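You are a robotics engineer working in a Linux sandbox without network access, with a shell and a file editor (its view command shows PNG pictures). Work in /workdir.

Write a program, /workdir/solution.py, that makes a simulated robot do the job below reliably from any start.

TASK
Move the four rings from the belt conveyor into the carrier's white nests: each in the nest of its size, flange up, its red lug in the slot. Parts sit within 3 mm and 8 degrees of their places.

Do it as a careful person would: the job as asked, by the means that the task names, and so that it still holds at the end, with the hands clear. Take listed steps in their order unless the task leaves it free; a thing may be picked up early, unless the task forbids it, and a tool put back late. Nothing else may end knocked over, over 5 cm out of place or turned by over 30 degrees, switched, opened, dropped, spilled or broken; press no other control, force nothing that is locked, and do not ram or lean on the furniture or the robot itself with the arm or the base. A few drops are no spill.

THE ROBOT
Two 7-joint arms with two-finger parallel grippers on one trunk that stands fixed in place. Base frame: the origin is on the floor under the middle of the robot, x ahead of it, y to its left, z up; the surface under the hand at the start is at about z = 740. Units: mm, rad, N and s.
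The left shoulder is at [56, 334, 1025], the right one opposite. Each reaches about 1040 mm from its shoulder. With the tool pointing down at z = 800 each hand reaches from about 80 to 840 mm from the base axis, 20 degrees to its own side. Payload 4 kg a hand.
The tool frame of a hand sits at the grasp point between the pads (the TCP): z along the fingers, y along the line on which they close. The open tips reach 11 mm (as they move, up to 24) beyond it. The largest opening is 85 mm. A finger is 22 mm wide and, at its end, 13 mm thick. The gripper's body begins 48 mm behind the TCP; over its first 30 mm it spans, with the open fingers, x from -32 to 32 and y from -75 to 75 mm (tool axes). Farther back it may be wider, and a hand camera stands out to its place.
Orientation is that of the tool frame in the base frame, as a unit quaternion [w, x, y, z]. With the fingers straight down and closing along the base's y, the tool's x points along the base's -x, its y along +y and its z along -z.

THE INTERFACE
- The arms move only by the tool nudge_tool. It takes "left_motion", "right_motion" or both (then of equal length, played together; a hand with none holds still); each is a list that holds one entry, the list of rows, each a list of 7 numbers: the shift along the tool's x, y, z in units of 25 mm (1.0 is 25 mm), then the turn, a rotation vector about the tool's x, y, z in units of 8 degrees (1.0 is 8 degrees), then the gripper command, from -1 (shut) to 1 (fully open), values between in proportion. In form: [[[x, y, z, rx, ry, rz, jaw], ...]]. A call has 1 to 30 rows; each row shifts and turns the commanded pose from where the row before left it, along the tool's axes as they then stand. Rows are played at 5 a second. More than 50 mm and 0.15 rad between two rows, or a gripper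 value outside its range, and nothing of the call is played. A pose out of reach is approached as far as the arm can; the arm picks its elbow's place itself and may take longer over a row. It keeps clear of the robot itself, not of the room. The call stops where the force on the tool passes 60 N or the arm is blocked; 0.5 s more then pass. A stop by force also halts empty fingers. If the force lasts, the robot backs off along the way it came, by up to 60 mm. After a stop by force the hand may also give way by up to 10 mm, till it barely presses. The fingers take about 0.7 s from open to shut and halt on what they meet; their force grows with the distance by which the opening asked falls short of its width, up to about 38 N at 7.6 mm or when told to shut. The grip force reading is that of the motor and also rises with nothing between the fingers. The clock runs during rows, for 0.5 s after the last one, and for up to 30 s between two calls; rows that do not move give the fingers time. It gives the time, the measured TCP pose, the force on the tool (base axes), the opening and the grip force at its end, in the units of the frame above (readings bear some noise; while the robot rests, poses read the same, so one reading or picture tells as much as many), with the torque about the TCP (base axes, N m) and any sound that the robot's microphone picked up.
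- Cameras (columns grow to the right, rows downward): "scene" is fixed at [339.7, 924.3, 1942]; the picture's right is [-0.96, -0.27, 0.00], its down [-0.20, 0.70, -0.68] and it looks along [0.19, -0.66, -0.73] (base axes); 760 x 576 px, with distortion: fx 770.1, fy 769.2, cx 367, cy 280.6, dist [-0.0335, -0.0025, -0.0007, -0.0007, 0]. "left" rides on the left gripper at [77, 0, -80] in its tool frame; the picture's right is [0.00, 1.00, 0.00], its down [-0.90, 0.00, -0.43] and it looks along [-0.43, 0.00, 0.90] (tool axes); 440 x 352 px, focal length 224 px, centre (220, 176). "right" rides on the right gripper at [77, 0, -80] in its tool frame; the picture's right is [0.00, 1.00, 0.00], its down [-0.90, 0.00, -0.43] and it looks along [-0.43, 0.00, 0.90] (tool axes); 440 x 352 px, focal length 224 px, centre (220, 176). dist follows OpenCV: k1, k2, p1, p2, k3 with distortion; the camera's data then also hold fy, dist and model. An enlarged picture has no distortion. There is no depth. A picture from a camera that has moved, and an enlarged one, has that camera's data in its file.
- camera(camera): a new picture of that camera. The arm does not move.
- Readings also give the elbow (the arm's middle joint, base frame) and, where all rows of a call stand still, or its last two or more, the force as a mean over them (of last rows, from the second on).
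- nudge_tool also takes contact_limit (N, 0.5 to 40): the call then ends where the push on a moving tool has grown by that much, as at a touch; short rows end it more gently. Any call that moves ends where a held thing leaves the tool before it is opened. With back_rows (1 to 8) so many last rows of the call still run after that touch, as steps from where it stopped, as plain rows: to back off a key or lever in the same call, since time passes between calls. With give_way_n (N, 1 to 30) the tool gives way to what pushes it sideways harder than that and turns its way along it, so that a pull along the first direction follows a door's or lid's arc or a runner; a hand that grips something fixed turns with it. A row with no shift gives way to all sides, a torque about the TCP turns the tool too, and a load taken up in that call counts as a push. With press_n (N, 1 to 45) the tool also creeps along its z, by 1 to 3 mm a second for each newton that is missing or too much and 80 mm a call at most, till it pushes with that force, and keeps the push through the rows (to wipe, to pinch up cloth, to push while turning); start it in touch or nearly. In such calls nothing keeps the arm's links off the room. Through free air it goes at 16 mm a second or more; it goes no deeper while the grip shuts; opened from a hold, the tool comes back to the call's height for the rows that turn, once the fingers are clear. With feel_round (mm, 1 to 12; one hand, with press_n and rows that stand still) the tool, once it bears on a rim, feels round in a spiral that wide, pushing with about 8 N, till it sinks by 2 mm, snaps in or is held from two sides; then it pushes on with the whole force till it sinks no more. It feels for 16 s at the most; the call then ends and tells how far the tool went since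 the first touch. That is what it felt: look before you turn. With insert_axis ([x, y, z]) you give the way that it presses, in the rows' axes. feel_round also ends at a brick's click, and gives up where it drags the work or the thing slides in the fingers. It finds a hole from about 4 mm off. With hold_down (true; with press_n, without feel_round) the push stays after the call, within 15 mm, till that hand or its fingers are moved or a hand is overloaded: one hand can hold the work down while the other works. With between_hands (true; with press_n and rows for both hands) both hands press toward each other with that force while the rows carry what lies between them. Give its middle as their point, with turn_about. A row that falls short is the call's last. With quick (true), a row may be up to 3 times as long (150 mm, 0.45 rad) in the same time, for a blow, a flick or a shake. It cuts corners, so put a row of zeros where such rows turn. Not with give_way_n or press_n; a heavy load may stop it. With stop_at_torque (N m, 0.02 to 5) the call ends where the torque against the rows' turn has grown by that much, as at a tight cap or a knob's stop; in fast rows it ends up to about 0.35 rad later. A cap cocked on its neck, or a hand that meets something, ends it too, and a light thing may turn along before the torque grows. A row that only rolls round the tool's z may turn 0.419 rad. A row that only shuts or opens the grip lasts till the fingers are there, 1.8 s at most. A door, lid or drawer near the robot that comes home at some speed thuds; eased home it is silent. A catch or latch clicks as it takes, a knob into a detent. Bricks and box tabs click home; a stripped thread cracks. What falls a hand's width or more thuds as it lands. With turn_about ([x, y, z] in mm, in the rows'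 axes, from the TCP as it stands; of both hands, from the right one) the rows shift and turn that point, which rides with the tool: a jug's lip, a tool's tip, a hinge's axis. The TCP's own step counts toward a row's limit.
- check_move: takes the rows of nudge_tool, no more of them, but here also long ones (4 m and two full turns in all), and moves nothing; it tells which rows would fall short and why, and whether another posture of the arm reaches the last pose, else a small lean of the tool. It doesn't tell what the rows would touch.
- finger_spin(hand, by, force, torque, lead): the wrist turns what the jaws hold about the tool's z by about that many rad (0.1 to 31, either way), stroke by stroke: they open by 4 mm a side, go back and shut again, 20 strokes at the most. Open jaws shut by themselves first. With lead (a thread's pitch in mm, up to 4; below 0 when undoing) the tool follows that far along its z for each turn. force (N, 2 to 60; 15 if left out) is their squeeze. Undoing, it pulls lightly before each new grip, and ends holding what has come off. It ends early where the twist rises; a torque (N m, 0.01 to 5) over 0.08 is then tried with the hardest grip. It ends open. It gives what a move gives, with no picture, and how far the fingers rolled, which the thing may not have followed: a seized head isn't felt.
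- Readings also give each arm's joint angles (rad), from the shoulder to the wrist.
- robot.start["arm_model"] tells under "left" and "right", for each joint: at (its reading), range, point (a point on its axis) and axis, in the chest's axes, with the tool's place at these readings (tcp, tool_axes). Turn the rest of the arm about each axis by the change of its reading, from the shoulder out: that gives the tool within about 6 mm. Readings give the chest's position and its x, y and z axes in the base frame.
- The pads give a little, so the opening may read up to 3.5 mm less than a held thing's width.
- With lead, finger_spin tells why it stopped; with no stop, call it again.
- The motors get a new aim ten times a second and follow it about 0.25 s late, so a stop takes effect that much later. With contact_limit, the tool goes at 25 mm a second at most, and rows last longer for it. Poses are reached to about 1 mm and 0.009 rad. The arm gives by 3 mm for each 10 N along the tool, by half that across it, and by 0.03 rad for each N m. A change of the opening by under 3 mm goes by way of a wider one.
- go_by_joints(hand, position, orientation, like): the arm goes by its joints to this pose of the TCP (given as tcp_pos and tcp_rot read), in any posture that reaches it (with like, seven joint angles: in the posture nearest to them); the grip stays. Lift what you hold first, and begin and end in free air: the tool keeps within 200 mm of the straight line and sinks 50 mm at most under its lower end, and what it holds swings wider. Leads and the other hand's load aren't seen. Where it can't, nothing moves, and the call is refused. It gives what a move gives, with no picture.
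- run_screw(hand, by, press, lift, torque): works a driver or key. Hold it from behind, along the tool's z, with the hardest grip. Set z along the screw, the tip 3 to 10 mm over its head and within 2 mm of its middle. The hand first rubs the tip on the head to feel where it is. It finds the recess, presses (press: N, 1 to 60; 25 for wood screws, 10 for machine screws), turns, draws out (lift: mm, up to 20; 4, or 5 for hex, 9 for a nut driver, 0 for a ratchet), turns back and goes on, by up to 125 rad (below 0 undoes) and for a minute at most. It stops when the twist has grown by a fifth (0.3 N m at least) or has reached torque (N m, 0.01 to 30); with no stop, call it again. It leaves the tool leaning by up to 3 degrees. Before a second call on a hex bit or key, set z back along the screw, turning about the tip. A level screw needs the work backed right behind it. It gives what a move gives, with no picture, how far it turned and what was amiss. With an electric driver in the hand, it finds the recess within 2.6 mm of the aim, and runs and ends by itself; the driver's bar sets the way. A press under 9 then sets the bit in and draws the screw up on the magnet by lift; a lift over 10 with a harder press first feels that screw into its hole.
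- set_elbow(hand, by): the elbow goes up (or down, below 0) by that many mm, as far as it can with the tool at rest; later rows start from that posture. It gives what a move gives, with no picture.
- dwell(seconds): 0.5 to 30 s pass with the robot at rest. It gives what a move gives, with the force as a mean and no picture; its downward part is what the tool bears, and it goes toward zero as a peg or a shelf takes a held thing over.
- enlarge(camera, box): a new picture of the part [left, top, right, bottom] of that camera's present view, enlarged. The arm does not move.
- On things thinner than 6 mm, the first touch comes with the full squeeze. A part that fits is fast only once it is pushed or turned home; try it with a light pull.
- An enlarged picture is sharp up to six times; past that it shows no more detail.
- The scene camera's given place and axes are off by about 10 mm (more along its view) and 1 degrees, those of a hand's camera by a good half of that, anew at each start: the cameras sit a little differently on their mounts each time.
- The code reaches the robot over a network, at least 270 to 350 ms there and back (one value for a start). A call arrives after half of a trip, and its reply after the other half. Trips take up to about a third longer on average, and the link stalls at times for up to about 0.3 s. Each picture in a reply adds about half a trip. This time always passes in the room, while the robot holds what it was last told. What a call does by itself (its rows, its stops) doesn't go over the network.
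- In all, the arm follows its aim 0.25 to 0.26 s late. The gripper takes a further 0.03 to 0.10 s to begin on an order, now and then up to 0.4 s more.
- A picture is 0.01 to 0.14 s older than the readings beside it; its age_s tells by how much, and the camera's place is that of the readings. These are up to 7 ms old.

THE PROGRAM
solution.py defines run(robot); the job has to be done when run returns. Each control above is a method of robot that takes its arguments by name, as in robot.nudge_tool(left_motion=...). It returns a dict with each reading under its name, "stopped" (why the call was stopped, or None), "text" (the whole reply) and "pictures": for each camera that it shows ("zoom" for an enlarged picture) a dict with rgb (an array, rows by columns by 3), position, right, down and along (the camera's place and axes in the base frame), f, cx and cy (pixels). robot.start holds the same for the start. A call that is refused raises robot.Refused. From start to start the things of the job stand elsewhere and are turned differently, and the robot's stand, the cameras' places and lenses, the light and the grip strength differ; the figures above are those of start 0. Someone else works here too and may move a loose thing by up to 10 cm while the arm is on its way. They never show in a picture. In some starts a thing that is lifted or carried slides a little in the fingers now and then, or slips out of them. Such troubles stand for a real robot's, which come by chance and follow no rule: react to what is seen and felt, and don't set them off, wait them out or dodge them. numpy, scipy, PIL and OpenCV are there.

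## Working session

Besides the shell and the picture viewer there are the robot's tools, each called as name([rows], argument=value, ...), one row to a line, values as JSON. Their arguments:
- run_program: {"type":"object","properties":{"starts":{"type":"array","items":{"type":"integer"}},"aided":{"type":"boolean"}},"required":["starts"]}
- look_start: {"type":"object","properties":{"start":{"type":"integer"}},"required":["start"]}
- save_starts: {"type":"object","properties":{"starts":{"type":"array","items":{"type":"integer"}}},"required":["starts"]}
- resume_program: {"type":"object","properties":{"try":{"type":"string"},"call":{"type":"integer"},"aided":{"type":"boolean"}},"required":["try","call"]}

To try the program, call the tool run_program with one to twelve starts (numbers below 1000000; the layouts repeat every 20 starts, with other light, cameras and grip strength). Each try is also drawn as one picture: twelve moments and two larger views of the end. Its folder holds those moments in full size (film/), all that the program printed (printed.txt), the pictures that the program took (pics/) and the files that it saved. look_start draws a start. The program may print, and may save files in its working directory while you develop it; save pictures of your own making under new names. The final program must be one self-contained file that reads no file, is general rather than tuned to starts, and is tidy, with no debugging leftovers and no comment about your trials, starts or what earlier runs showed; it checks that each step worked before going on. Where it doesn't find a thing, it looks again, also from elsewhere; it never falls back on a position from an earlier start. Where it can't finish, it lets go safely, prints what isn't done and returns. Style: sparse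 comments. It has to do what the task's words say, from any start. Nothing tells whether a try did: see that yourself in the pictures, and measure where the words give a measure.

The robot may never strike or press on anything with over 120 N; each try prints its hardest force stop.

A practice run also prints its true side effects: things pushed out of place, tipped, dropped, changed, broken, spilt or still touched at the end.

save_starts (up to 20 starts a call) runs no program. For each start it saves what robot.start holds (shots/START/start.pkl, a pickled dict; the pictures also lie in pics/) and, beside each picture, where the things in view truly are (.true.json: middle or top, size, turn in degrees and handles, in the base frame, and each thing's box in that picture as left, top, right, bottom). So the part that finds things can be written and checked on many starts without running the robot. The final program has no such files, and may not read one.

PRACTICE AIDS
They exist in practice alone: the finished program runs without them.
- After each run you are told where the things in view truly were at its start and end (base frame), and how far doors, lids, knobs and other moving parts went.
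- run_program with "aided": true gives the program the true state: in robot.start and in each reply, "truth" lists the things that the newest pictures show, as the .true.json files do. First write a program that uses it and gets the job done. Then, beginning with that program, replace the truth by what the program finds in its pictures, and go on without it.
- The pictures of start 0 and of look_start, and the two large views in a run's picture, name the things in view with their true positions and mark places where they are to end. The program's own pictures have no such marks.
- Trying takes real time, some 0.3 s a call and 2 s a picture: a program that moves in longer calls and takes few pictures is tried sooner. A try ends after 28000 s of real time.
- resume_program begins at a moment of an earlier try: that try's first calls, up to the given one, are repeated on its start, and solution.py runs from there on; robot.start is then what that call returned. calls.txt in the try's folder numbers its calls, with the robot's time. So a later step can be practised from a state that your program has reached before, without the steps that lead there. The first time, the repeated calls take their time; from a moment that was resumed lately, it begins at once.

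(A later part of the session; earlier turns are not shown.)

View /tmp/rv.png

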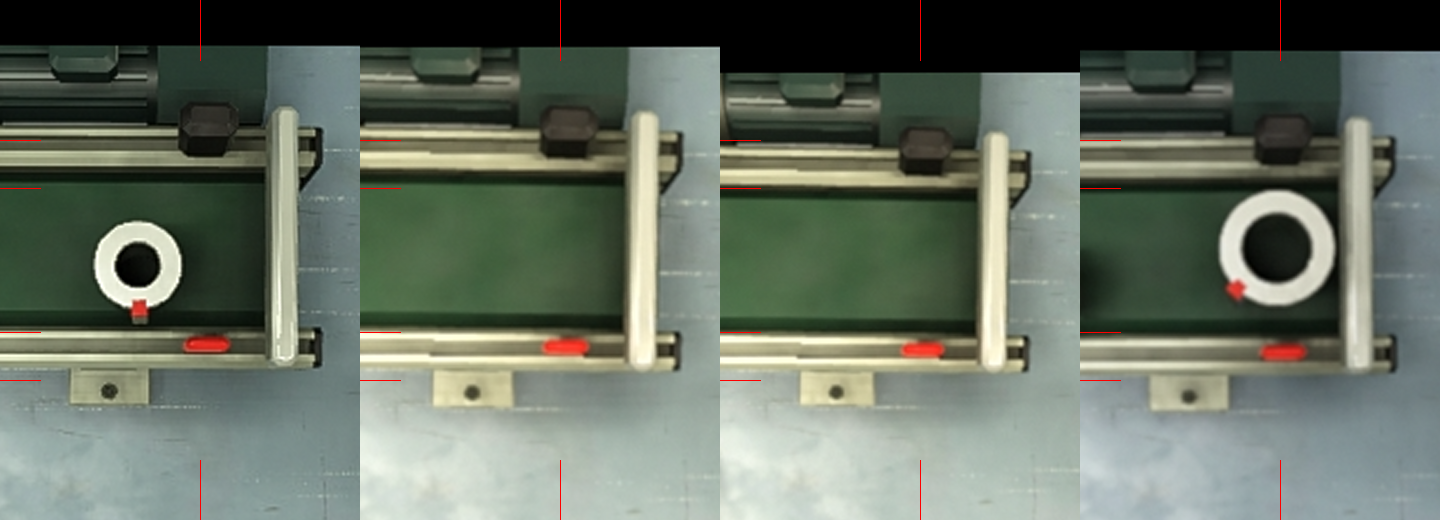

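```bash
cd /workdir/dev && ls -la && wc -l p1_vision.py p2_arm.py p3_job.py harness.py && cat build.sh && cat p1_vision.py
```

```text
total 110852
drwxr-xr-x 3 agent agent      4096 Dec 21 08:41 .
drwxr-xr-x 7 agent agent      4096 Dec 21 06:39 ..
-rw-r--r-- 1 agent agent      1502 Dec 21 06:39 ba0.py
-rw-r--r-- 1 agent agent      3355 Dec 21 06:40 ba1.py
-rw-r--r-- 1 agent agent      2769 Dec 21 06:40 ba2.py
-rwxr-xr-x 1 agent agent       244 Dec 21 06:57 build.sh
-rw-r--r-- 1 agent agent     68050 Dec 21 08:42 core.py
-rw-r--r-- 1 agent agent       777 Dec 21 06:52 dbg.py
-rw-r--r-- 1 agent agent      1651 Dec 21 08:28 ds.py
-rw-r--r-- 1 agent agent      1904 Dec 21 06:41 explore_head.py
-rw-r--r-- 1 agent agent      1640 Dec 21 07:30 fallen_data.py
-rw-r--r-- 1 agent agent      4363 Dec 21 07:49 harness.py
-rw-r--r-- 1 agent agent      1069 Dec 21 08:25 lg.py
-rw-r--r-- 1 agent agent       554 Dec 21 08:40 mkref.py
drwxr-xr-x 2 agent agent      4096 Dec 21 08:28 old
-rw-r--r-- 1 agent agent     28992 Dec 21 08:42 p1_vision.py
-rw-r--r-- 1 agent agent     15024 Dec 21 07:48 p2_arm.py
-rw-r--r-- 1 agent agent     24034 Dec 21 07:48 p3_job.py
-rw-r--r-- 1 agent agent      1342 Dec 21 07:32 probe.py
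-rw-r--r-- 1 agent agent      1428 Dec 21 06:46 rect.py
-rw-r--r-- 1 agent agent 113247552 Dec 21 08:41 ref.pkl
-rw-r--r-- 1 agent agent      1605 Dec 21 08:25 rv.py
-rw-r--r-- 1 agent agent       539 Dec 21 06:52 t1.py
-rw-r--r-- 1 agent agent      1899 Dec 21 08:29 t_cand.py
-rw-r--r-- 1 agent agent      1630 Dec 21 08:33 t_feat.py
-rw-r--r-- 1 agent agent      1404 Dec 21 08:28 t_geo.py
-rw-r--r-- 1 agent agent      1046 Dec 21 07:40 t_loc.py
-rw-r--r-- 1 agent agent      1443 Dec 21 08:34 t_loc2.py
-rw-r--r-- 1 agent agent      1330 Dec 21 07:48 t_plan.py
-rw-r--r-- 1 agent agent      1305 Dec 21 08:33 t_sc.py
-rw-r--r-- 1 agent agent      1487 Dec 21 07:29 t_scan.py
-rw-r--r-- 1 agent agent       684 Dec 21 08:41 t_seed.py
-rw-r--r-- 1 agent agent      1675 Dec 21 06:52 t_start.py
  612 p1_vision.py
  289 p2_arm.py
  470 p3_job.py
   79 harness.py
 1450 total
#!/bin/bash
cd /workdir/dev; cat p1_vision.py p2_arm.py p3_job.py > core.py
if [ "$1" = final ]; then cp core.py ../solution.py; else cat core.py harness.py > ../solution.py; fi
python3 -m pyflakes core.py 2>/dev/null; python3 -c "import core"
"""Load the four lugged rings from the belt conveyor into the carrier's nests.

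Parts are found by fitting edge models to the hand cameras' pictures. Poses are 4 x 4 matrices
in the base frame (mm). A ring's or a nest's frame has its origin in the middle of the top face,
z up and x toward the lug or the slot. Sizes are numbered 0 (smallest) to 3.
"""
import functools
import itertools
import operator
from collections import namedtuple

import cv2
import numpy as np
from numpy.lib.stride_tricks import sliding_window_view
from scipy.ndimage import map_coordinates, maximum_filter
from scipy.optimize import least_squares
from scipy.spatial.distance import cdist
from scipy.spatial.transform import Rotation

NAMES = ("smallest", "small", "large", "largest")
TABLE = 740.0
BELT = TABLE + 60.0
PLATE = TABLE + 12.0
NEST_HEIGHT = 10.5
NEST_TOP = PLATE + NEST_HEIGHT
RING_HEIGHT = 34.0
FLANGE = 4.0
DEG = np.pi / 180

Fit = namedtuple("Fit", "pose quality merit points pixels normals")
merit_of = operator.attrgetter("merit")


# ---------------------------------------------------------------- poses

def shift(x=0.0, y=0.0, z=0.0):
    pose = np.eye(4)
    pose[:3, 3] = x, y, z
    return pose


def turn(x=0.0, y=0.0, z=0.0):
    pose = np.eye(4)
    pose[:3, :3] = Rotation.from_rotvec([x, y, z]).as_matrix()
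    return pose


def step_pose(step):
    return shift(*step[:3]) @ turn(*step[3:])


def step_between(a, b):
    change = inv(a) @ b
    return np.r_[change[:3, 3], Rotation.from_matrix(change[:3, :3]).as_rotvec()]


def inv(pose):
    return np.linalg.inv(pose)


def apply(pose, points):
    return np.asarray(points) @ pose[:3, :3].T + pose[:3, 3]


def apply_each(poses, points):
    return points @ np.swapaxes(poses[:, :3, :3], 1, 2) + poses[:, None, :3, 3]


def upright(x, y, z, yaw):
    return shift(x, y, z) @ turn(z=yaw)


def yaw_of(pose):
    return np.arctan2(pose[..., 1, 0] - pose[..., 0, 1], pose[..., 0, 0] + pose[..., 1, 1])


def tilt_of(pose):
    return np.arccos(np.clip(pose[..., 2, 2], -1, 1))


def wrap(angle):
    return (angle + np.pi) % (2 * np.pi) - np.pi


def at_height(pose, z):
    return shift(z=z - pose[2, 3]) @ pose


def apart(a, b):
    return np.linalg.norm(a[..., :2, 3] - b[..., :2, 3], axis=-1)


def angle_between(a, b):
    return np.arccos(np.clip(((a[..., :3, :3] * b[..., :3, :3]).sum((-1, -2)) - 1) / 2, -1, 1))


def unit(vectors):
    return vectors / (np.linalg.norm(vectors, axis=-1, keepdims=True) + 1e-9)


def corners(xs, ys, zs):
    return np.array(list(itertools.product(xs, ys, zs)), float)


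DOWN = turn(x=np.pi)
MOUNT = shift(77, 0, -80) @ turn(y=-25.5 * DEG) @ turn(z=np.pi / 2)


def tip_reach(width):
    """How far the finger tips stand beyond the TCP at this opening."""
    return 57.15 * np.sqrt(1 - (width / 114.3 - 0.11) ** 2) - 33.2


# ---------------------------------------------------------------- edge models

class Shape:
    def __init__(self):
        self.points, self.tangents = np.zeros((0, 3)), np.zeros((0, 3))

    def add(self, points, tangents):
        self.points = np.vstack([self.points, points])
        self.tangents = np.vstack([self.tangents, tangents])

    def add_circle(self, radius, z, gap, count=48):
        edge = np.arcsin(gap / radius)
        a = np.linspace(edge, 2 * np.pi - edge, count)
        self.add(np.c_[radius * np.cos(a), radius * np.sin(a), np.full(count, z)],
                 np.c_[-np.sin(a), np.cos(a), np.zeros(count)])

    def add_line(self, a, b, count=5):
        a, b = np.array(a, float), np.array(b, float)
        self.add(a + np.outer(np.linspace(0.2, 0.8, count), b - a),
                 np.tile((b - a) / np.linalg.norm(b - a), (count, 1)))

    def outline(self, eye):
        return self.points, self.tangents

    def edges(self, eye, part=None):
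        """The edge points that the shape itself doesn't hide from eye, with their tangents."""
        points, tangents = part or self.outline(eye)
        rays = eye - points
        rays /= np.linalg.norm(rays, axis=1)[:, None]
        along = np.r_[0.4, 0.8, 1.3, 2:66:1.5]
        seen = ~self.inside(points[:, None] + rays[:, None] * along[:, None]).any(1)
        return points[seen], tangents[seen]


class Nest(Shape):
    def __init__(self, size):
        super().__init__()
        self.bore, self.radius, self.slot, self.chamfer = 16.5 + 3 * size, 24.6 + 3 * size, 4.0, 1.0
        for radius, z in ((self.radius, 0), (self.bore, -self.chamfer)):
            self.add_circle(radius, z, 6.5)
            self.add_circle(radius, -NEST_HEIGHT, 6.5, 32)
        for y, z in itertools.product((-self.slot, self.slot), (-self.chamfer, -NEST_HEIGHT)):
            self.add_line((self.bore, y, z), (self.radius - 0.5, y, z), 6)

    def inside(self, q):
        x, y, z = np.moveaxis(q, -1, 0)
        r, cut = np.hypot(x, y), np.maximum(0, z + self.chamfer) + 0.15
        wall = (r < self.radius - 0.15) & (r > self.bore + cut) & (z < -0.15)
        return wall & ~((x > 0) & (abs(y) < self.slot + cut))


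class Ring(Shape):
    def __init__(self, size, lugged=True):
        super().__init__()
        self.bore, self.hollow, self.body, self.radius = (r + 3.0 * size for r in (10, 12, 16, 19))
        self.lug, self.lug_half = (self.radius + 2.75) * lugged, 3.45
        self.cap = np.array([self.radius - 0.4, 0, -0.8])
        foot, cap_end, gap = 0.2 - RING_HEIGHT, self.radius - 3.85, 5 if lugged else 1
        self.add_circle(self.radius - 0.1, -0.2, gap)
        self.add_circle(self.bore + 0.1, 0, 1, 36)
        self.face = self.points, self.tangents
        self.add_circle(self.radius, -FLANGE, gap, 40)
        self.add_circle(self.bore, -FLANGE, 1, 30)
        self.add_circle(self.body + 0.2, -FLANGE - 0.2, gap, 30)
        self.add_circle(self.body - 0.1, foot + 0.7, gap)
        self.add_circle(self.hollow, -RING_HEIGHT, 1, 36)
        plain = len(self.points)
        if lugged:
            for side in (-1, 1):
                self.add_line((self.lug, side * self.lug_half, 0), (self.lug, side * self.lug_half, foot - 4), 10)
                self.add_line((self.body, side * self.lug_half, 0), (self.body, side * self.lug_half, foot - 4), 6)
                self.add_line((cap_end, side * 3.35, 0.1), (self.lug, side * 3.35, 0.1))
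                self.add_line((self.body, side * self.lug_half, foot), (self.lug, side * self.lug_half, foot), 3)
            for x, z in ((self.lug, foot), (cap_end, 0.1)):
                self.add_line((x, -self.lug_half, z), (x, self.lug_half, z), 6)
        self.rib = self.points[plain:], self.tangents[plain:]

    def outline(self, eye):
        distance = np.hypot(eye[0], eye[1])
        if distance < self.radius + 10:
            return self.points, self.tangents
        r = np.tile(np.r_[np.full(10, self.body), self.radius, self.radius], 2)
        z = np.tile(np.r_[np.linspace(-31, -7, 10), -2.8, -1.2], 2)
        a = np.arctan2(eye[1], eye[0]) + np.repeat([-1, 1], 12) * np.arccos(r / distance)
        limbs = np.c_[r * np.cos(a), r * np.sin(a), z]
        return np.vstack([self.points, limbs]), np.vstack([self.tangents, np.tile([0, 0, 1], (24, 1))])

    def inside(self, q):
        x, y, z = np.moveaxis(q, -1, 0)
        r = np.hypot(x, y)
        lug = (x > 0) & (x < self.lug - 0.15) & (abs(y) < self.lug_half - 0.2)
        flange = (r < self.radius - 0.25) & (r > self.bore + 0.25) & (z > 0.15 - FLANGE)
        wall = ((r < self.body - 0.25) | lug) & (r > self.hollow + 0.25)
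        return (wall | flange) & (z < -0.15) & (z > 0.4 - RING_HEIGHT)


NESTS = [Nest(size) for size in range(4)]
RINGS = [Ring(size) for size in range(4)]
BUSHES = [Ring(size, lugged=False) for size in range(4)]
MIDDLE = np.array([0, 0, -RING_HEIGHT / 2])


# ---------------------------------------------------------------- pictures

class View:
    """A hand camera's picture with the camera's pose; what the fingers cover is masked."""

    def __init__(self, picture, tool, mount, width):
        self.rgb = np.asarray(picture["rgb"], np.float32)
        self.f, self.centre = picture["f"], np.array([picture["cx"], picture["cy"]]) - 0.5
        self.tool, self.pose = tool, tool @ mount
        self.eye = self.pose[:3, 3]
        self.tensors = {}
        self.mask = np.zeros(self.rgb.shape[:2], np.uint8)
        self.explained = self.mask.copy()
        tip, half = tip_reach(width), width / 2 + 0.5
        for side in (-1, 1):
            self.cover(apply(tool, corners((-12, 12), (side * half, side * (half + 15)), (tip + 1, tip - 40))))
            self.cover(apply(tool, corners((-17, 17), (side * half, side * 75), (tip - 40, -75))))

    def cover(self, points):
        hull = cv2.convexHull(np.round(self.project(points)).astype(np.int32))
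        cv2.fillConvexPoly(self.mask, hull, 1)

    def explain(self, shape, pose):
        """Mark the edges of a known thing, so that a search passes over them."""
        radius = int(np.ceil(2.2 * self.scale(pose[:3, 3])))
        for pixel in self.project(apply(pose, shape.edges(apply(inv(pose), self.eye))[0])):
            cv2.circle(self.explained, tuple(np.round(pixel).astype(int).tolist()), radius, 1, -1)

    def project(self, points, camera=None):
        local = apply(inv(self.pose if camera is None else camera), points)
        return self.f * local[..., :2] / np.maximum(local[..., 2:], 1.0) + self.centre

    def ray(self, pixel):
        ray = self.pose[:3, :3] @ np.r_[(pixel - self.centre) / self.f, 1]
        return ray / np.linalg.norm(ray)

    def point_at(self, pixel, z):
        ray = self.ray(pixel)
        return self.eye + ray * (z - self.eye[2]) / min(ray[2], -1e-3)

    def scale(self, point):
        """Pixels per mm at this point."""
        return self.f / max((point - self.eye) @ self.pose[:3, 2], 20.0)

    def shows(self, pixels):
        rows, columns = self.mask.shape
        u, v = np.round(pixels[..., 0]).astype(int), np.round(pixels[..., 1]).astype(int)
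        within = (u > 1) & (u < columns - 2) & (v > 1) & (v < rows - 2)
        return within & (self.mask[np.clip(v, 0, rows - 1), np.clip(u, 0, columns - 1)] == 0)

    @staticmethod
    def sample(image, pixels):
        return map_coordinates(image, [pixels[..., 1], pixels[..., 0]], order=1, mode="nearest")

    def edge_strength(self, pixels, normals, blur):
        """The colour gradient along the normals, less its part across them."""
        blur = round(2 * max(blur, 1.0)) / 2
        if blur not in self.tensors:
            smooth = cv2.GaussianBlur(self.rgb, (0, 0), 0.8 * blur)
            gx, gy = (cv2.Sobel(smooth, -1, i, 1 - i) * blur / 8 for i in (1, 0))
            self.tensors[blur] = [(a * b).mean(2) for a, b in ((gx, gx), (gx, gy), (gy, gy))]
        xx, xy, yy = (self.sample(t, pixels) for t in self.tensors[blur])
        along = xx * normals[..., 0] ** 2 + 2 * xy * normals[..., 0] * normals[..., 1] + yy * normals[..., 1] ** 2
        return np.sqrt(np.maximum(along - 3 * (xx + yy - along), 0))

    def trace(self, points, tangents):
        pixels = self.project(points)
        ahead = self.project(points + 0.1 * tangents) - pixels
        ahead /= np.linalg.norm(ahead, axis=-1, keepdims=True) + 1e-9
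        return pixels, ahead[..., ::-1] * [-1, 1]

    def red_spots(self):
        """Middle pixel and area of each red patch."""
        red = self.rgb[..., 0]
        mask = (red - self.rgb[..., 1:].max(2)) / (red + 25) > 0.3
        _, _, stats, middles = cv2.connectedComponentsWithStats(mask.astype(np.uint8))
        return [(m, s[4]) for m, s in zip(middles[1:], stats[1:]) if s[4] >= 4]


Match = namedtuple("Match", "points pixels normals offset found shown share")


def shares(spots):
    """Weights for an outline's points (mm) that count crowded and coinciding edges only once."""
    return 1 / np.maximum(1 - cdist(spots, spots, "sqeuclidean") / 2.5 ** 2, 0).sum(1)


def match_edges(view, shape, pose, reach):
    """For each visible model point the picture's likeliest edge within reach pixels along its normal."""
    points, tangents = shape.edges(apply(inv(pose), view.eye))
    pixels, normals = view.trace(apply(pose, points), tangents @ pose[:3, :3].T)
    offsets = np.arange(-np.ceil(reach) - 1, np.ceil(reach) + 1.1, 0.5)
    profile = view.edge_strength(pixels[:, None] + normals[:, None] * offsets[:, None], normals[:, None], 1)
    before, here, after = profile[:, :-2], profile[:, 1:-1], profile[:, 2:]
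    peaks = (here >= before) & (here > after) & (here > 2.0)
    merit = peaks * np.sqrt(here) * np.exp(-(offsets[1:-1] / reach) ** 2)
    best = np.arange(len(points)), merit.argmax(1)
    wide = np.pad(profile, ((0, 0), (1, 1)), "edge")
    low, high = wide[:, :-4][best], wide[:, 4:][best]
    bend = np.minimum(low + high - 2 * here[best], -1e-6)
< truncated lines 361-383 >
...1)
            pull = (np.c_[normals, -(normals * plane).sum(1)] * view.f / local[:, 2:]) @ relative[:3, :3]
            jacobian = np.c_[pull, np.cross(points, pull)]
            weight = 1.5 * share / (1 + (error / (0.4 * span)) ** 2) / max(1, span / 2) ** 2
            normal = jacobian.T @ (jacobian * weight[:, None]) + np.diag(firm)
            gradient = jacobian.T @ (weight * error) + firm * step_between(guess, pose)
            pose = pose @ step_pose(-np.linalg.solve(normal, gradient))
    tolerance = max(0.7, 0.4 * scale)
    match = match_edges(view, shape, pose, 1.5 * tolerance)
    good = match.found & (abs(match.offset) < tolerance)
    angles = np.arange(0, 180, 15) * DEG
    length = match.share * (np.c_[np.cos(angles), np.sin(angles)] @ match.normals.T) ** 4
    quality = (length @ good / (length @ np.where(match.shown, 1, 0.3) + 1e-9)).min()
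    proof = match.share @ (good - 0.5 * (match.shown & ~good)) / (5 * shape.radius)
    return Fit(pose, quality, quality + proof, match.points[good], match.pixels[good], match.normals[good])


def best_fit(view, shape, guesses, spread, keep=3):
    """Rank many guesses by the edges under them and refine the best few."""
    guesses = np.asarray(guesses)
    blur = 0.8 * view.scale(guesses[0][:3, 3])

    def support(poses, points, tangents):
        rotations = np.swapaxes(poses[:, :3, :3], 1, 2)
        pixels, normals = view.trace(points @ rotations + poses[:, None, :3, 3], tangents @ rotations)
        strength = view.edge_strength(pixels, normals, blur) * view.shows(pixels)
        return (strength / (strength + 5)).mean(1)

    if len(guesses) > 8 * keep:
        points, tangents = shape.edges(apply(inv(guesses.mean(0)), view.eye)) \
            if np.linalg.det(guesses.mean(0)) > 0.7 else shape.face
        guesses = guesses[np.argsort(-support(guesses, points, tangents))[:8 * keep]]
    merit = [support(g[None], *shape.edges(apply(inv(g), view.eye)))[0] for g in guesses]
    fits = [fit_shape(view, shape, guesses[i], spread) for i in np.argsort(merit)[::-1][:keep]]
    return max(fits, key=merit_of)


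def spot_nests(view):
    """Empty nests in a wide picture, as {size: Fit}."""
    pitch = 1.5
    grid = np.stack(np.meshgrid(np.arange(150, 900, pitch), np.arange(-650, 650, pitch), [NEST_TOP],
                                indexing="ij"), -1)[:, :, 0]
    pixels, grey = view.project(grid), view.rgb.min(2)
    plan = view.sample(grey, pixels)
    radius = pitch * np.hypot(*np.mgrid[-27:28, -27:28])
    angles = np.arange(0, 360, 3) * DEG
    found = []
    for size, nest in enumerate(NESTS):
        template = ((radius > nest.bore) & (radius < nest.radius)).astype(np.float32)
        score = np.pad(cv2.matchTemplate(plan, template, cv2.TM_CCOEFF_NORMED), 27) * view.shows(pixels)
        for i, j in np.argwhere((score == maximum_filter(score, 21)) & (score > 0.55)):
            rim = grid[i, j] + (nest.bore + 4) * np.c_[np.cos(angles), np.sin(angles), 0 * angles]
            rim = view.project(rim)
            level = view.sample(grey, rim)
            gap = np.where(view.shows(rim), np.roll(level, 1) + level + np.roll(level, -1), np.inf) / 3
            if np.median(level) < 110 or gap.min() > 0.75 * np.median(level):
                continue
            guess = upright(*grid[i, j], angles[gap.argmin()])
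            fit = fit_shape(view, nest, guess, (5, 5, 3, 0.01, 0.01, 0.15))
            middle = view.sample(grey, view.project(fit.pose[None, :3, 3]))[0]
            if fit.quality > 0.6 and abs(fit.pose[2, 3] - NEST_TOP) < 14 and middle < 0.5 * np.median(level):
                found.append((size, fit))
    return distinct(found, lambda fit: fit.quality - abs(fit.pose[2, 3] - NEST_TOP) / 100)


def distinct(found, merit):
    """The best fit for each size, no two of them in one place."""
    chosen = {}
    for size, fit in sorted(found, key=lambda item: -merit(item[1])):
        if size not in chosen and all(apart(fit.pose, other.pose) > 25 for other in chosen.values()):
            chosen[size] = fit
    return chosen


def on_cap(ring, orientations, places):
    """Ring poses, in every orientation, whose red cap lies at each of the places."""
    poses = np.repeat(np.asarray(orientations), len(places), 0)
    poses[:, :3, 3] = np.tile(places, (len(orientations), 1)) - poses[:, :3, :3] @ ring.cap
    return poses


YAWS = [turn(z=a * DEG) for a in range(0, 360, 4)]


def cap_spots(view):
    """Places that could be the red caps of rings standing on the belt."""
    caps = [(view.point_at(pixel, BELT + RING_HEIGHT - 0.8), area) for pixel, area in view.red_spots]
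    return [cap for cap, area in caps if 12 < area / view.scale(cap) ** 2 < 130 and np.linalg.norm(cap - view.eye) < 450]


def spot_rings(view):
    """Rings that stand flange up on the belt, as {size: Fit}."""
    top, found = BELT + RING_HEIGHT, []
    for cap, (size, ring) in itertools.product(cap_spots(view), enumerate(RINGS)):
        fit = best_fit(view, ring, on_cap(ring, YAWS, [cap]), (4, 4, 2, 0.015, 0.015, 0.15), 2)
        if fit.quality > 0.6 and abs(fit.pose[2, 3] - top) < 12:
            found.append((size, fit))
    return distinct(found, lambda fit: fit.quality - abs(fit.pose[2, 3] - top) / 100)


LOOSE = (8, 8, 8, 0.2, 0.2, 0.1)
PITCH = 1.5
RIM = 28
SLOPES = 16


@functools.lru_cache(maxsize=64)
def outlines(size, distance):
    """A ring's edges from every side: its attitudes, and each edge point's slope, row and column."""
    attitudes, lengths, marks = [], [], []
    for polar in np.arange(0, 181, 10) * DEG:
        tipped = turn(y=-polar) @ shift(*-MIDDLE)
        points, tangents = BUSHES[size].edges(apply(inv(tipped), [0, 0, distance]))
        ends = [apply(tipped, points + along * tangents) for along in (0, 1)]
        start, end = ((p[:, 0] + 1j * p[:, 1]) * distance / (distance - p[:, 2]) for p in ends)
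        length = np.cumsum(shares(np.c_[start.real, start.imag]))
        picked = np.searchsorted(length, (np.arange(72) + 0.5) / 72 * length[-1])
        picked = picked[np.argsort(abs(np.sin(np.angle(end - start)[picked])))]
        for spin in np.linspace(0, 2 * np.pi, max(round(36 * np.sin(polar)), 1), endpoint=False):
            spots, slopes = start[picked] * np.exp(1j * spin) / PITCH, np.angle(end - start)[picked] + spin
            attitudes.append(turn(z=spin) @ tipped)
            lengths.append(length[-1])
            marks.append([np.round(slopes / np.pi * SLOPES) % SLOPES, spots.imag + RIM, spots.real + RIM])
    marks = np.moveaxis(np.clip(np.round(marks), 0, 2 * RIM).astype(int), 1, 0)
    return np.array(attitudes), np.float32(lengths / np.mean(lengths)), marks


def scan(view, size, middle, span, keep=1):
    """The likeliest poses, in any attitude, of a ring within span of middle, as [(merit, pose)]."""
    sight = view.eye - middle
    distance = np.linalg.norm(sight)
    frame = shift(*middle) @ turn(z=np.arctan2(sight[1], sight[0])) @ turn(y=np.arccos(sight[2] / distance))
    half = round(span / PITCH)
    ticks = (np.arange(2 * (2 * (half + RIM) + 1)) - 2 * (half + RIM) - 0.5) * PITCH / 2
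    pixels = view.project(apply(frame, np.stack([*np.meshgrid(ticks, ticks), np.zeros((len(ticks),) * 2)], -1)))
    scale = view.f / distance
    source = cv2.GaussianBlur(view.rgb, (0, 0), 0.35 * scale) if scale > 1.5 else view.rgb
    patch = cv2.remap(source, pixels.astype(np.float32), None, cv2.INTER_LINEAR, borderMode=cv2.BORDER_REPLICATE)
    patch = cv2.GaussianBlur(patch, (0, 0), 0.8)
    field = ((cv2.Sobel(patch, -1, 0, 1) / 8 - 1j * cv2.Sobel(patch, -1, 1, 0) / 8) ** 2).mean(2)
    strength = np.sqrt(abs(field)) + 1e-3
    field *= view.shows(pixels) * (view.sample(view.explained, pixels) == 0) / (strength * (strength + 4))
    field = field.reshape(len(ticks) // 2, 2, -1, 2).mean((1, 3))
    maps = np.array([cv2.GaussianBlur((field * np.exp(-2j * np.pi * k / SLOPES)).real, (0, 0), 0.6)
                     for k in range(SLOPES)])
    windows = sliding_window_view((100 * maps).astype(np.int8), (2 * half + 1,) * 2, (1, 2))
    attitudes, lengths, marks = outlines(size, round(1.12 ** round(np.log(distance) / np.log(1.12))))
    thirds = windows[tuple(marks)].reshape(len(attitudes), 3, 24, -1).sum(2, dtype=np.int16)
    merit = (thirds.sum(1, dtype=np.int16) + 3 * thirds.min(1)) * (lengths[:, None] ** 0.4 / 14400)
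    found = []
    for i in np.argsort(-merit.max(1)):
        row, column = divmod(merit[i].argmax(), 2 * half + 1)
        pose = frame @ shift((column - half) * PITCH, (row - half) * PITCH) @ attitudes[i]
        if all(pose[:3, 2] @ other[:3, 2] < 0.98 or apart(pose, other) > 6 for _, other in found):
            found.append((merit[i].max(), pose))
            if len(found) == keep:
                break
    return found


def cap_sign(view, ring, pose):
    """Near 1 if red shows where the cap would be, -1 if it ought to and doesn't, else 0."""
    cap = apply(pose, ring.cap)
    pixel, scale = view.project(cap), view.scale(cap)
    miss = min((np.linalg.norm(spot - pixel) / scale for spot, area in view.red_spots
                if 4 < area / scale ** 2 < 200), default=np.inf)
    if miss < 5:
        return 1 - miss / 8
    return -float(view.shows(pixel) and view.ray(pixel) @ pose[:3, 2] < -0.3)


def find_lug(view, ring, pose):
    """The best Fit of the lugged ring for a pose whose turn about the ring's axis is unknown."""
    def evidence(turned):
        points, tangents = ring.edges(apply(inv(turned), view.eye), ring.rib)
        pixels, normals = view.trace(apply(turned, points), tangents @ turned[:3, :3].T)
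        strength = view.edge_strength(pixels, normals, 0.6 * view.scale(pose[:3, 3]))[view.shows(pixels)]
        return (strength / (strength + 5) - 0.45).sum() / 10 + 2 * cap_sign(view, ring, turned)

    merits = np.array([evidence(pose @ yaw) for yaw in YAWS])
    peaks = [i for i in np.argsort(-merits) if merits[i] == maximum_filter(merits, 7, mode="wrap")[i]]
    return max((fit_ring(view, ring, pose @ YAWS[i]) for i in peaks[:3]), key=merit_of)


def fit_ring(view, ring, guess):
    fit = fit_shape(view, ring, guess, LOOSE)
    sign = cap_sign(view, ring, fit.pose) if ring.lug else 0
    return fit._replace(quality=fit.quality + min(0.08 * sign, 0.25 * sign), merit=fit.merit + 0.3 * sign)


def polish(view, ring, fit, tries):
    """Shake a fit and refine it again, to get it off neighbouring edges."""
    chance = np.random.default_rng(0)
    for _ in range(tries):
        depth = chance.normal(0, 0.025) * (fit.pose[:3, 3] - view.eye)
        shaken = shift(*depth) @ fit.pose @ shift(*MIDDLE) @ turn(*chance.normal(0, (0.13, 0.13, 0.03))) @ shift(*-MIDDLE)
        fit = max(fit, fit_ring(view, ring, shaken), key=merit_of)
    return fit


def alike(a, b):
    return a[:3, 2] @ b[:3, 2] > 0.93 and np.linalg.norm(apply(a, MIDDLE) - apply(b, MIDDLE)) < 9


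def locate(view, size, middle, plausible, guess=None):
    """The best Fit of a ring in any plausible attitude near middle, or None. One like the guess is favoured."""
    ring, bush, fits = RINGS[size], BUSHES[size], []
    if guess is not None:
        fits.append(polish(view, ring, fit_ring(view, ring, guess), 5))
        if fits[0].quality > 0.82 and plausible(fits[0].pose):
            return fits[0]
    seeds = [pose for depth in (0.92, 1, 1.08)
             for _, pose in scan(view, size, view.eye + depth * (middle - view.eye), 20, 14)]
    rough = []
    for fit in sorted((fit_shape(view, bush, pose, LOOSE, 3.5) for pose in seeds), key=merit_of, reverse=True):
        rough += [] if any(alike(fit.pose, other.pose) for other in rough) else [fit]
    rough = sorted((polish(view, bush, fit, 6) for fit in rough[:8]), key=merit_of, reverse=True)
    rough = [fit.pose for fit in rough if plausible(fit.pose)][:3] + [fit.pose for fit in fits]
    fits += [polish(view, ring, find_lug(view, ring, pose), 6) for pose in rough]
    fits = [fit._replace(merit=fit.merit + 0.25 * (guess is not None and alike(fit.pose, guess))) for fit in fits]
    return max((fit for fit in fits if plausible(fit.pose)), key=merit_of, default=None)


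def level(view, size, pose):
    """The pose set square on a floor, if the picture bears that out."""
    ring, flipped = RINGS[size], DOWN if pose[2, 2] < 0 else np.eye(4)
    if tilt_of(pose @ flipped) > 7 * DEG:
        return pose
    best, needed = pose, fit_shape(view, ring, pose, LOOSE).quality - 0.08
    for floor in (TABLE, PLATE, NEST_TOP, BELT):
        z = floor + RING_HEIGHT * (pose[2, 2] > 0)
        if abs(z - pose[2, 3]) < 10:
            guess = upright(*view.point_at(view.project(pose[:3, 3]), z), yaw_of(pose @ flipped)) @ flipped
            fit = fit_shape(view, ring, guess, (3, 3, 0.05, 0.001, 0.001, 0.1))
            if fit.quality > needed:
                best, needed = upright(*fit.pose[:2, 3], z, yaw_of(fit.pose @ flipped)) @ flipped, fit.quality
    return best


def spot_belt(views, carrier):
    """The green belt that runs beside the carrier: its frame (y along it) and half its length."""
    def greenness(frame, across, along):
        points = apply(frame, corners(across, along, [0])).reshape(len(across), len(along), 3)
        pixels = [view.project(points) for view in views]
        shown = np.array([view.shows(p) for view, p in zip(views, pixels)])
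        levels = np.array([view.sample(green, p) for view, green, p in zip(views, greens, pixels)])
        return (levels * shown).sum(0) / np.maximum(shown.sum(0), 1)

    greens = [np.clip((v.rgb[..., 1] - v.rgb[..., ::2].max(2)) / (v.rgb[..., 1] + 15), 0, 0.2) for v in views]
    across, along = np.arange(50.0, 330), np.arange(-700.0, 700, 5)
    edges = np.r_[[-1] * 9, 0, 0, [1] * 9, np.zeros(52), [1] * 9, 0, 0, [-1] * 9] / 18
    found = []
    for angle in np.arange(-8, 8.1, 0.25) * DEG:
        frame = at_height(carrier, BELT) @ turn(z=angle)
        contrast = np.convolve(greenness(frame, across, along[::4]).sum(1) * 20, edges, "same")
        found.append((contrast.max(), frame @ shift(x=across[contrast.argmax()] - 0.5)))
    contrast, frame = max(found, key=lambda item: item[0])
    profile = greenness(frame, (-30, 0, 30, -42, 42), along)
    on_belt = along[np.convolve(profile[:3].max(0) - profile[3:].mean(0) > 0.06, np.ones(5), "same") > 3]
    if contrast < 20 or len(on_belt) < 60:
        return None
    return frame @ shift(y=(on_belt[0] + on_belt[-1]) / 2), (on_belt[-1] - on_belt[0]) / 2


def spot_barrier(views, belt, rings):
    """How far along the belt the light barrier's red reflector stands, or None."""
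    found = [(50, None)]
    for view in views:
        for pixel, area in view.red_spots:
            place = view.point_at(pixel, BELT + 16)
            x, y, _ = apply(inv(belt), place)
            if abs(abs(x) - 46) < 14 and all(np.linalg.norm(place - pose[:3, 3]) > 55 for pose in rings):
                found.append((area / view.scale(place) ** 2, y))
    return max(found, key=lambda item: item[0])[1]
```

```bash
cd /workdir/dev && cat p2_arm.py
```

```text
def calibrate(sightings, nests):
    """Adjust the camera's mount and the nests to edges seen from several turns of the wrist.

    sightings is a list of (view, {size: Fit}). Returns the mount's correction and the nests.
    """
    sizes = sorted({size for _, fits in sightings for size in fits})
    spread = np.r_[4, 4, 4, 0.008, 0.008, 0.008, np.tile([20, 20, 0.3], len(sizes)),
                   np.tile([0.9, 0.9, 0.9, 0.002, 0.002, 0.002], len(sightings))]

    def unpack(x):
        x = x * spread
        moves = x[6:6 + 3 * len(sizes)].reshape(-1, 3)
        placed = {size: upright(*(nests[size][:2, 3] + move[:2]), NEST_TOP, yaw_of(nests[size]) + move[2])
                  for size, move in zip(sizes, moves)}
        return step_pose(x[:6]), placed, x[6 + 3 * len(sizes):].reshape(-1, 6)

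    def errors(x):
        correction, placed, slips = unpack(x)
        out = [x]
        for (view, fits), slip in zip(sightings, slips):
            camera = view.tool @ step_pose(slip) @ inv(view.tool) @ view.pose @ correction
            for size, fit in fits.items():
                pixels = view.project(apply(placed[size], fit.points), camera)
                out.append(((pixels - fit.pixels) * fit.normals).sum(1) / 0.7)
        return np.concatenate(out)

    result = least_squares(errors, np.zeros(len(spread)))
    if np.sqrt(np.mean(result.fun ** 2)) > 0.8 or abs(result.x).max() > 4.5:
        return None
    return unpack(result.x)[:2]


# ---------------------------------------------------------------- arms

class Setback(Exception):
    """A step didn't work out."""


OPEN = 85.0
HEADROOM = BELT + RING_HEIGHT + 20

Posture = namedtuple("Posture", "spare twist bend roll")


def heading(tool):
    return yaw_of(tool @ DOWN)


def lean_of(tool):
    return step_between(upright(*tool[:3, 3], heading(tool)) @ DOWN, tool)[3:]


def glide(a, b, pace, swing=None, via=()):
    """Tool poses from a to b, at most pace mm apart, turning by swing about the vertical."""
    swing = wrap(heading(b) - heading(a)) if swing is None else swing
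    way, lean = np.array([a[:3, 3], *via, b[:3, 3]]), lean_of(a)
    run, change = np.r_[0, np.cumsum(np.linalg.norm(np.diff(way, axis=0), axis=1) + 1e-6)], lean_of(b) - lean
    count = int(np.ceil(max(run[-1] / pace, (abs(swing) + np.linalg.norm(change)) / 0.14, 1)))
    return [upright(*(np.interp(t * run[-1], run, w) for w in way.T), heading(a) + t * swing)
            @ DOWN @ turn(*(lean + t * change)) for t in np.arange(1, count + 1) / count]


@functools.lru_cache(maxsize=None)
def hand_points(*widths):
    """Points on the outside of the fingers, the hand, its camera and the wrist, in the tool frame."""
    points = [corners((-32, 0, 32), np.linspace(-75, 75, 7), [-48]),
              corners((60, 80, 100), (-16, 16), (-74, -112)), corners((-58,), (-20, 20), (-80, -125)),
              corners((55, 85), (-48, 0, 48), (-140,)), corners((-45, 0, 45), (-45, 45), (-130, -220, -310))]
    for width, side in itertools.product(widths, (-1, 1)):
        half, tip = width / 2, tip_reach(width)
        points.append(corners(np.linspace(-11, 11, 5), side * (half + np.array([0, 6.5, 13])), [tip]))
        points.append(corners((-11, 0, 11), side * (half + np.array([0, 13])), (tip - 8, tip - 16)))
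        points.append(corners((-13, 0, 13), [side * (half + 18)], [tip - 25]))
        points.append(corners((-17, 0, 17), [side * (half + 30)], [tip - 42]))
    return np.vstack(points)


class Arm:
    def __init__(self, robot, side):
        self.robot, self.side = robot, side
        model = robot.start["arm_model"][side]
        joints = np.array(model["point"])
        self.shoulder = joints[1] + robot.start["chest position"]
        self.upper, self.fore = np.linalg.norm(joints[3] - joints[1]), np.linalg.norm(joints[5] - joints[3])
        self.hand = np.linalg.norm(model["tcp"] - joints[5])
        self.roll_sense = -np.sign(np.dot(model["axis"][6], model["tool_axes"][2]))
        self.outward = np.sign(self.shoulder[1])
        self.lens, self.mount = robot.start["pictures"][side], MOUNT
        self.opening, self.parked = OPEN, False
        self.hold = None  # the tool's pose in the frame of the ring that it holds
        self.pose = np.eye(4)
        self.read(robot.start, trust=1)

    def read(self, reply, trust):
        pose = shift(*reply[self.side + "_tcp_pos"])
        pose[:3, :3] = Rotation.from_quat(np.roll(reply[self.side + "_tcp_rot"], -1)).as_matrix()
        self.width = reply[self.side + "_width"]
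        self.wrist_roll = self.roll_sense * reply[self.side + "_joint angles"][6]
        self.blend(pose, trust)

    def blend(self, reading, trust):
        """Readings are noisy, so they only pull at the reckoned pose, unless that is plainly off."""
        step = step_between(self.pose, reading)
        lost = np.linalg.norm(step[:3]) > 7 or np.linalg.norm(step[3:]) > 0.03
        self.pose = reading if lost else self.pose @ step_pose(trust * step)

    def posture(self, poses):
        """With the elbow up: the reach to spare and the wrist's three angles."""
        tool = poses[..., :3, 2]
        span = poses[..., :3, 3] - self.hand * tool - self.shoulder
        length, line = np.linalg.norm(span, axis=-1, keepdims=True), unit(span)
        up = unit([0, 0, 1] - line[..., 2:] * line)
        foot = (self.upper ** 2 - self.fore ** 2 + length ** 2) / (2 * length)
        forearm = unit(span - foot * line - np.sqrt(np.maximum(self.upper ** 2 - foot ** 2, 0)) * up)
        side = np.cross(up, line)
        x, y, z = np.einsum("...i,...ij->j...", forearm, poses[..., :3, :3])
        return Posture(np.minimum(self.upper + self.fore - length, length - 265)[..., 0],
                       np.arctan2((tool * side).sum(-1), (tool * np.cross(side, forearm)).sum(-1)),
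                       np.arccos(np.clip(z, -1, 1)), np.arctan2(y, x))

    def strain(self, poses):
        """A cost for each pose that grows toward the arm's limits and is inf beyond them."""
        spare, *angles = self.posture(poses)
        twist, bend, roll, lean = abs(np.array([*angles, np.pi - tilt_of(poses)])) / DEG
        over = np.maximum([(45 - spare) / 6, (roll - 135) / 8, (bend - 100) / 3, (25 - bend) / 3, (lean - 45) / 4], 0)
        fits = (spare > 12) & (twist < 115) & (bend > 8) & (bend < 114) & (roll < 162) & (lean < 73)
        return np.where(fits, over.sum(0) + lean / 6, np.inf)

    def swing(self, a, b, roll=0.0):
        """The turn from a to b that keeps the wrist's roll inside its range."""
        rolls = np.unwrap(self.posture(np.array([a] + glide(a, b, 60))).roll)
        end = roll + wrap(rolls[0] - roll) + rolls[-1] - rolls[0]
        return wrap(heading(b) - heading(a)) + wrap(end) - end

    def rolled(self, place, roll):
        """The tool pointing down at place, with the wrist at this roll."""
        return upright(*place, np.arctan2(*(place - self.shoulder)[1::-1]) + roll) @ DOWN

    def rows(self, poses):
        steps = [step_between(a, b) for a, b in zip([self.pose] + poses, poses)]
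        jaw = float(np.clip(2 * self.opening / OPEN - 1, -1, 1))
        return {self.side + "_motion": [[[*(s[:3] / 25).tolist(), *(s[3:] / (8 * DEG)).tolist(), jaw]
                                         for s in steps]]}

    def can_follow(self, poses):
        thinned = poses[::-1][::1 + len(poses) // 30][::-1]
        return "fall short" not in self.robot.check_move(**self.rows(thinned))["text"]

    def follow(self, poses, **options):
        """Move through the poses. Returns whether a touch ended the move."""
        self.parked, lags = False, 0
        while poses:
            part, poses = poses[:30], poses[30:]
            reply = self.robot.nudge_tool(**self.rows(part), **options)
            stopped, beyond = reply["stopped"] or "", any("out of reach" in key for key in reply)
            self.pose = part[-1]
            self.read(reply, trust=1 if stopped or beyond else 0.35)
            if self.hold is not None and ("left the tool" in stopped or self.width < 20):
                self.hold = None
                raise Setback("it slipped out of the fingers")
            if stopped and "left the tool" not in stopped:
                if options:
                    return True
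                raise Setback(f"the {self.side} hand met something")
            misses = [np.linalg.norm(step_between(self.pose, pose) * [1, 1, 1, 150, 150, 150]) for pose in part]
            if misses[-1] > 8:
                lags += 1
                if lags > 2:
                    raise Setback(f"the {self.side} hand doesn't get there")
                nearest = int(np.argmin(misses))
                poses = glide(self.pose, part[nearest], 15) + part[nearest + 1:] + poses
        return False

    def line(self, goal, pace=20.0, **options):
        return self.follow(glide(self.pose, goal, pace), **options)

    def travel(self, goal):
        """Go to goal with the empty hand, above all that stands on the belt and the carrier."""
        cruise = HEADROOM - min((hand_points(30.0) @ pose[2, :3]).min() for pose in (self.pose, goal))
        start, end = (at_height(pose, max(pose[2, 3], cruise)) for pose in (self.pose, goal))
        poses = glide(self.pose, start, 25) if self.pose[2, 3] < cruise - 3 else []
        poses += glide(start, end, 40, self.swing(start, end, self.wrist_roll))
        self.follow(poses + (glide(end, goal, 20) if goal[2, 3] < cruise - 1 else []))

    def park(self):
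        if not self.parked:
            self.travel(self.rolled(self.shoulder + [230, 270 * self.outward, -40], -0.5 * self.outward))
            self.parked = True

    def set_opening(self, opening):
        self.opening, self.hold = opening, None
        self.follow([self.pose] * 2)

    def view_of(self, picture):
        camera = shift(*picture["position"])
        axes = np.array([picture["right"], picture["down"], picture["along"]]).T
        camera[:3, :3] = Rotation.from_matrix(axes).as_matrix()
        self.blend(camera @ inv(MOUNT), 0.3)
        return View(picture, self.pose, self.mount, self.width)

    def look(self):
        return self.view_of(self.robot.camera(camera=self.side)["pictures"][self.side])

    def zoom(self, places, radius):
        """An enlarged view that holds a ball of this radius round each place."""
        local = apply(inv(self.pose @ self.mount), np.atleast_2d(places))
        depth = np.maximum(local[:, 2:], 40)
        pixels = self.lens["f"] * local[:, :2] / depth + [self.lens["cx"], self.lens["cy"]]
        margin = self.lens["f"] * radius / depth * np.sqrt(1 + (local[:, :2] / depth) ** 2)
        low, high = (pixels - margin).min(0), (pixels + margin).max(0)
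        frame = np.array(np.shape(self.lens["rgb"])[1::-1])
        half = frame * np.clip(((high - low) / frame).max(), 1 / 5, 1) / 2
        middle = np.clip((low + high) / 2, half, frame - half)
        box = [int(round(v)) for v in (*(middle - half), *(middle + half))]
        return self.view_of(self.robot.enlarge(camera=self.side, box=box)["pictures"]["zoom"])


# ---------------------------------------------------------------- grips and obstacles

Grip = namedtuple("Grip", "cost hold width opening")
Block = namedtuple("Block", "top half radius hole", defaults=((0, 0), 0, 0))


@functools.lru_cache(maxsize=None)
def grips_of(size):
    """Grips across the flange, across the foot and from end to end. hold: the tool in the ring's frame."""
    ring, grips = RINGS[size], []
    leans = [*range(-30, 31, 6), *range(42, 115, 12), *range(-42, -115, -12)]
    kinds = [(abs(lean) / 40, -FLANGE / 2, turn(y=lean * DEG), ring.radius) for lean in leans]
    kinds += [(2, 2 - RING_HEIGHT, turn(y=lean * DEG), ring.body) for lean in range(72, 289, 12)]
    kinds += [(3, -RING_HEIGHT / 2, turn(x=side * np.pi / 2), RING_HEIGHT / 2) for side in (-1, 1)]
    for angle, (cost, z, attitude, half) in itertools.product(np.arange(-180, 180, 15) * DEG, kinds):
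        across = abs(attitude[1, 1]) > 0.5
        lug = across * max(ring.lug * abs(np.sin(angle)) + ring.lug_half * abs(np.cos(angle)) - half, 0)
        cost += across * (3 * abs(np.sin(angle)) + 5 * (np.cos(angle) < 0) + 8 * (abs(np.sin(angle)) > 0.8))
        pivot = upright(0, 0, z, angle) @ DOWN @ attitude
        for depth, gap in itertools.product((17, 13, 8), (8, 4)):
            grips.append(Grip(cost + (17 - depth) * 0.8 + (8 - gap) / 2, pivot @ shift(z=depth - tip_reach(2 * half)),
                              2 * half, round(2 * (half + lug + gap))))
    return grips


@functools.lru_cache(maxsize=None)
def ring_points(size):
    """Points round a ring's body and flange and on its lug, in its frame."""
    ring, a = RINGS[size], np.arange(0, 360, 15) * DEG
    rims = [np.c_[r * np.cos(a), r * np.sin(a), np.full(len(a), z)] for r, z in (
        (ring.body, -RING_HEIGHT), (ring.body, -RING_HEIGHT / 2), (ring.radius, -FLANGE), (ring.radius, 0))]
    return np.vstack(rims + [corners([ring.lug], (-ring.lug_half, ring.lug_half), (0, -RING_HEIGHT))])


def ring_blocks(size, pose):
    ring, points = RINGS[size], apply(pose, ring_points(size))
    if tilt_of(pose) < 5 * DEG:
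        return [Block(pose, radius=ring.radius), Block(pose @ shift(x=ring.radius), (3.5, 3.5))]
    frame = upright(0, 0, points[:, 2].max(), np.arctan2(pose[1, 2], pose[0, 2]))
    low, high = (f(apply(inv(frame), points)[:, :2], axis=0) for f in (np.min, np.max))
    return [Block(frame @ shift(*(low + high) / 2), (high - low) / 2 - 8, 8)]


class Terrain:
    """What stands on the table, as upright boxes with rounded corners and perhaps a round hole."""

    def __init__(self, blocks):
        tops, self.half, self.radius, self.hole = map(np.array, zip(*blocks))
        self.middle, self.top = tops[:, 0, 3] + 1j * tops[:, 1, 3], tops[:, 2, 3]
        self.facing = np.exp(-1j * yaw_of(tops))

    def beside(self, points):
        """The level distance of each point from each block; below zero inside it."""
        local = (points[..., :1] + 1j * points[..., 1:2] - self.middle) * self.facing
        x, y = abs(local.real) - self.half[:, 0], abs(local.imag) - self.half[:, 1]
        outside = np.hypot(np.maximum(x, 0), np.maximum(y, 0)) + np.minimum(np.maximum(x, y), 0) - self.radius
        return np.where(self.hole > 0, np.maximum(outside, self.hole - abs(local)), outside)

    def ground(self, points, margin=0.0):
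        """The greatest height within margin of each point."""
        return np.where(self.beside(points) < margin, self.top, TABLE).max(-1)

    def clearance(self, points):
        gaps = np.hypot(np.maximum(self.beside(points), 0), np.maximum(points[..., 2:] - self.top, 0))
        return min(gaps.min(), points[..., 2].min() - TABLE)

    def bears(self, points, slack):
        """Whether a body with these points neither floats nor sinks in by more than slack."""
        return ((points[:, 2] - self.ground(points, -3)).min() > -slack
                and (points[:, 2] - self.ground(points, 4)).min() < slack)
```

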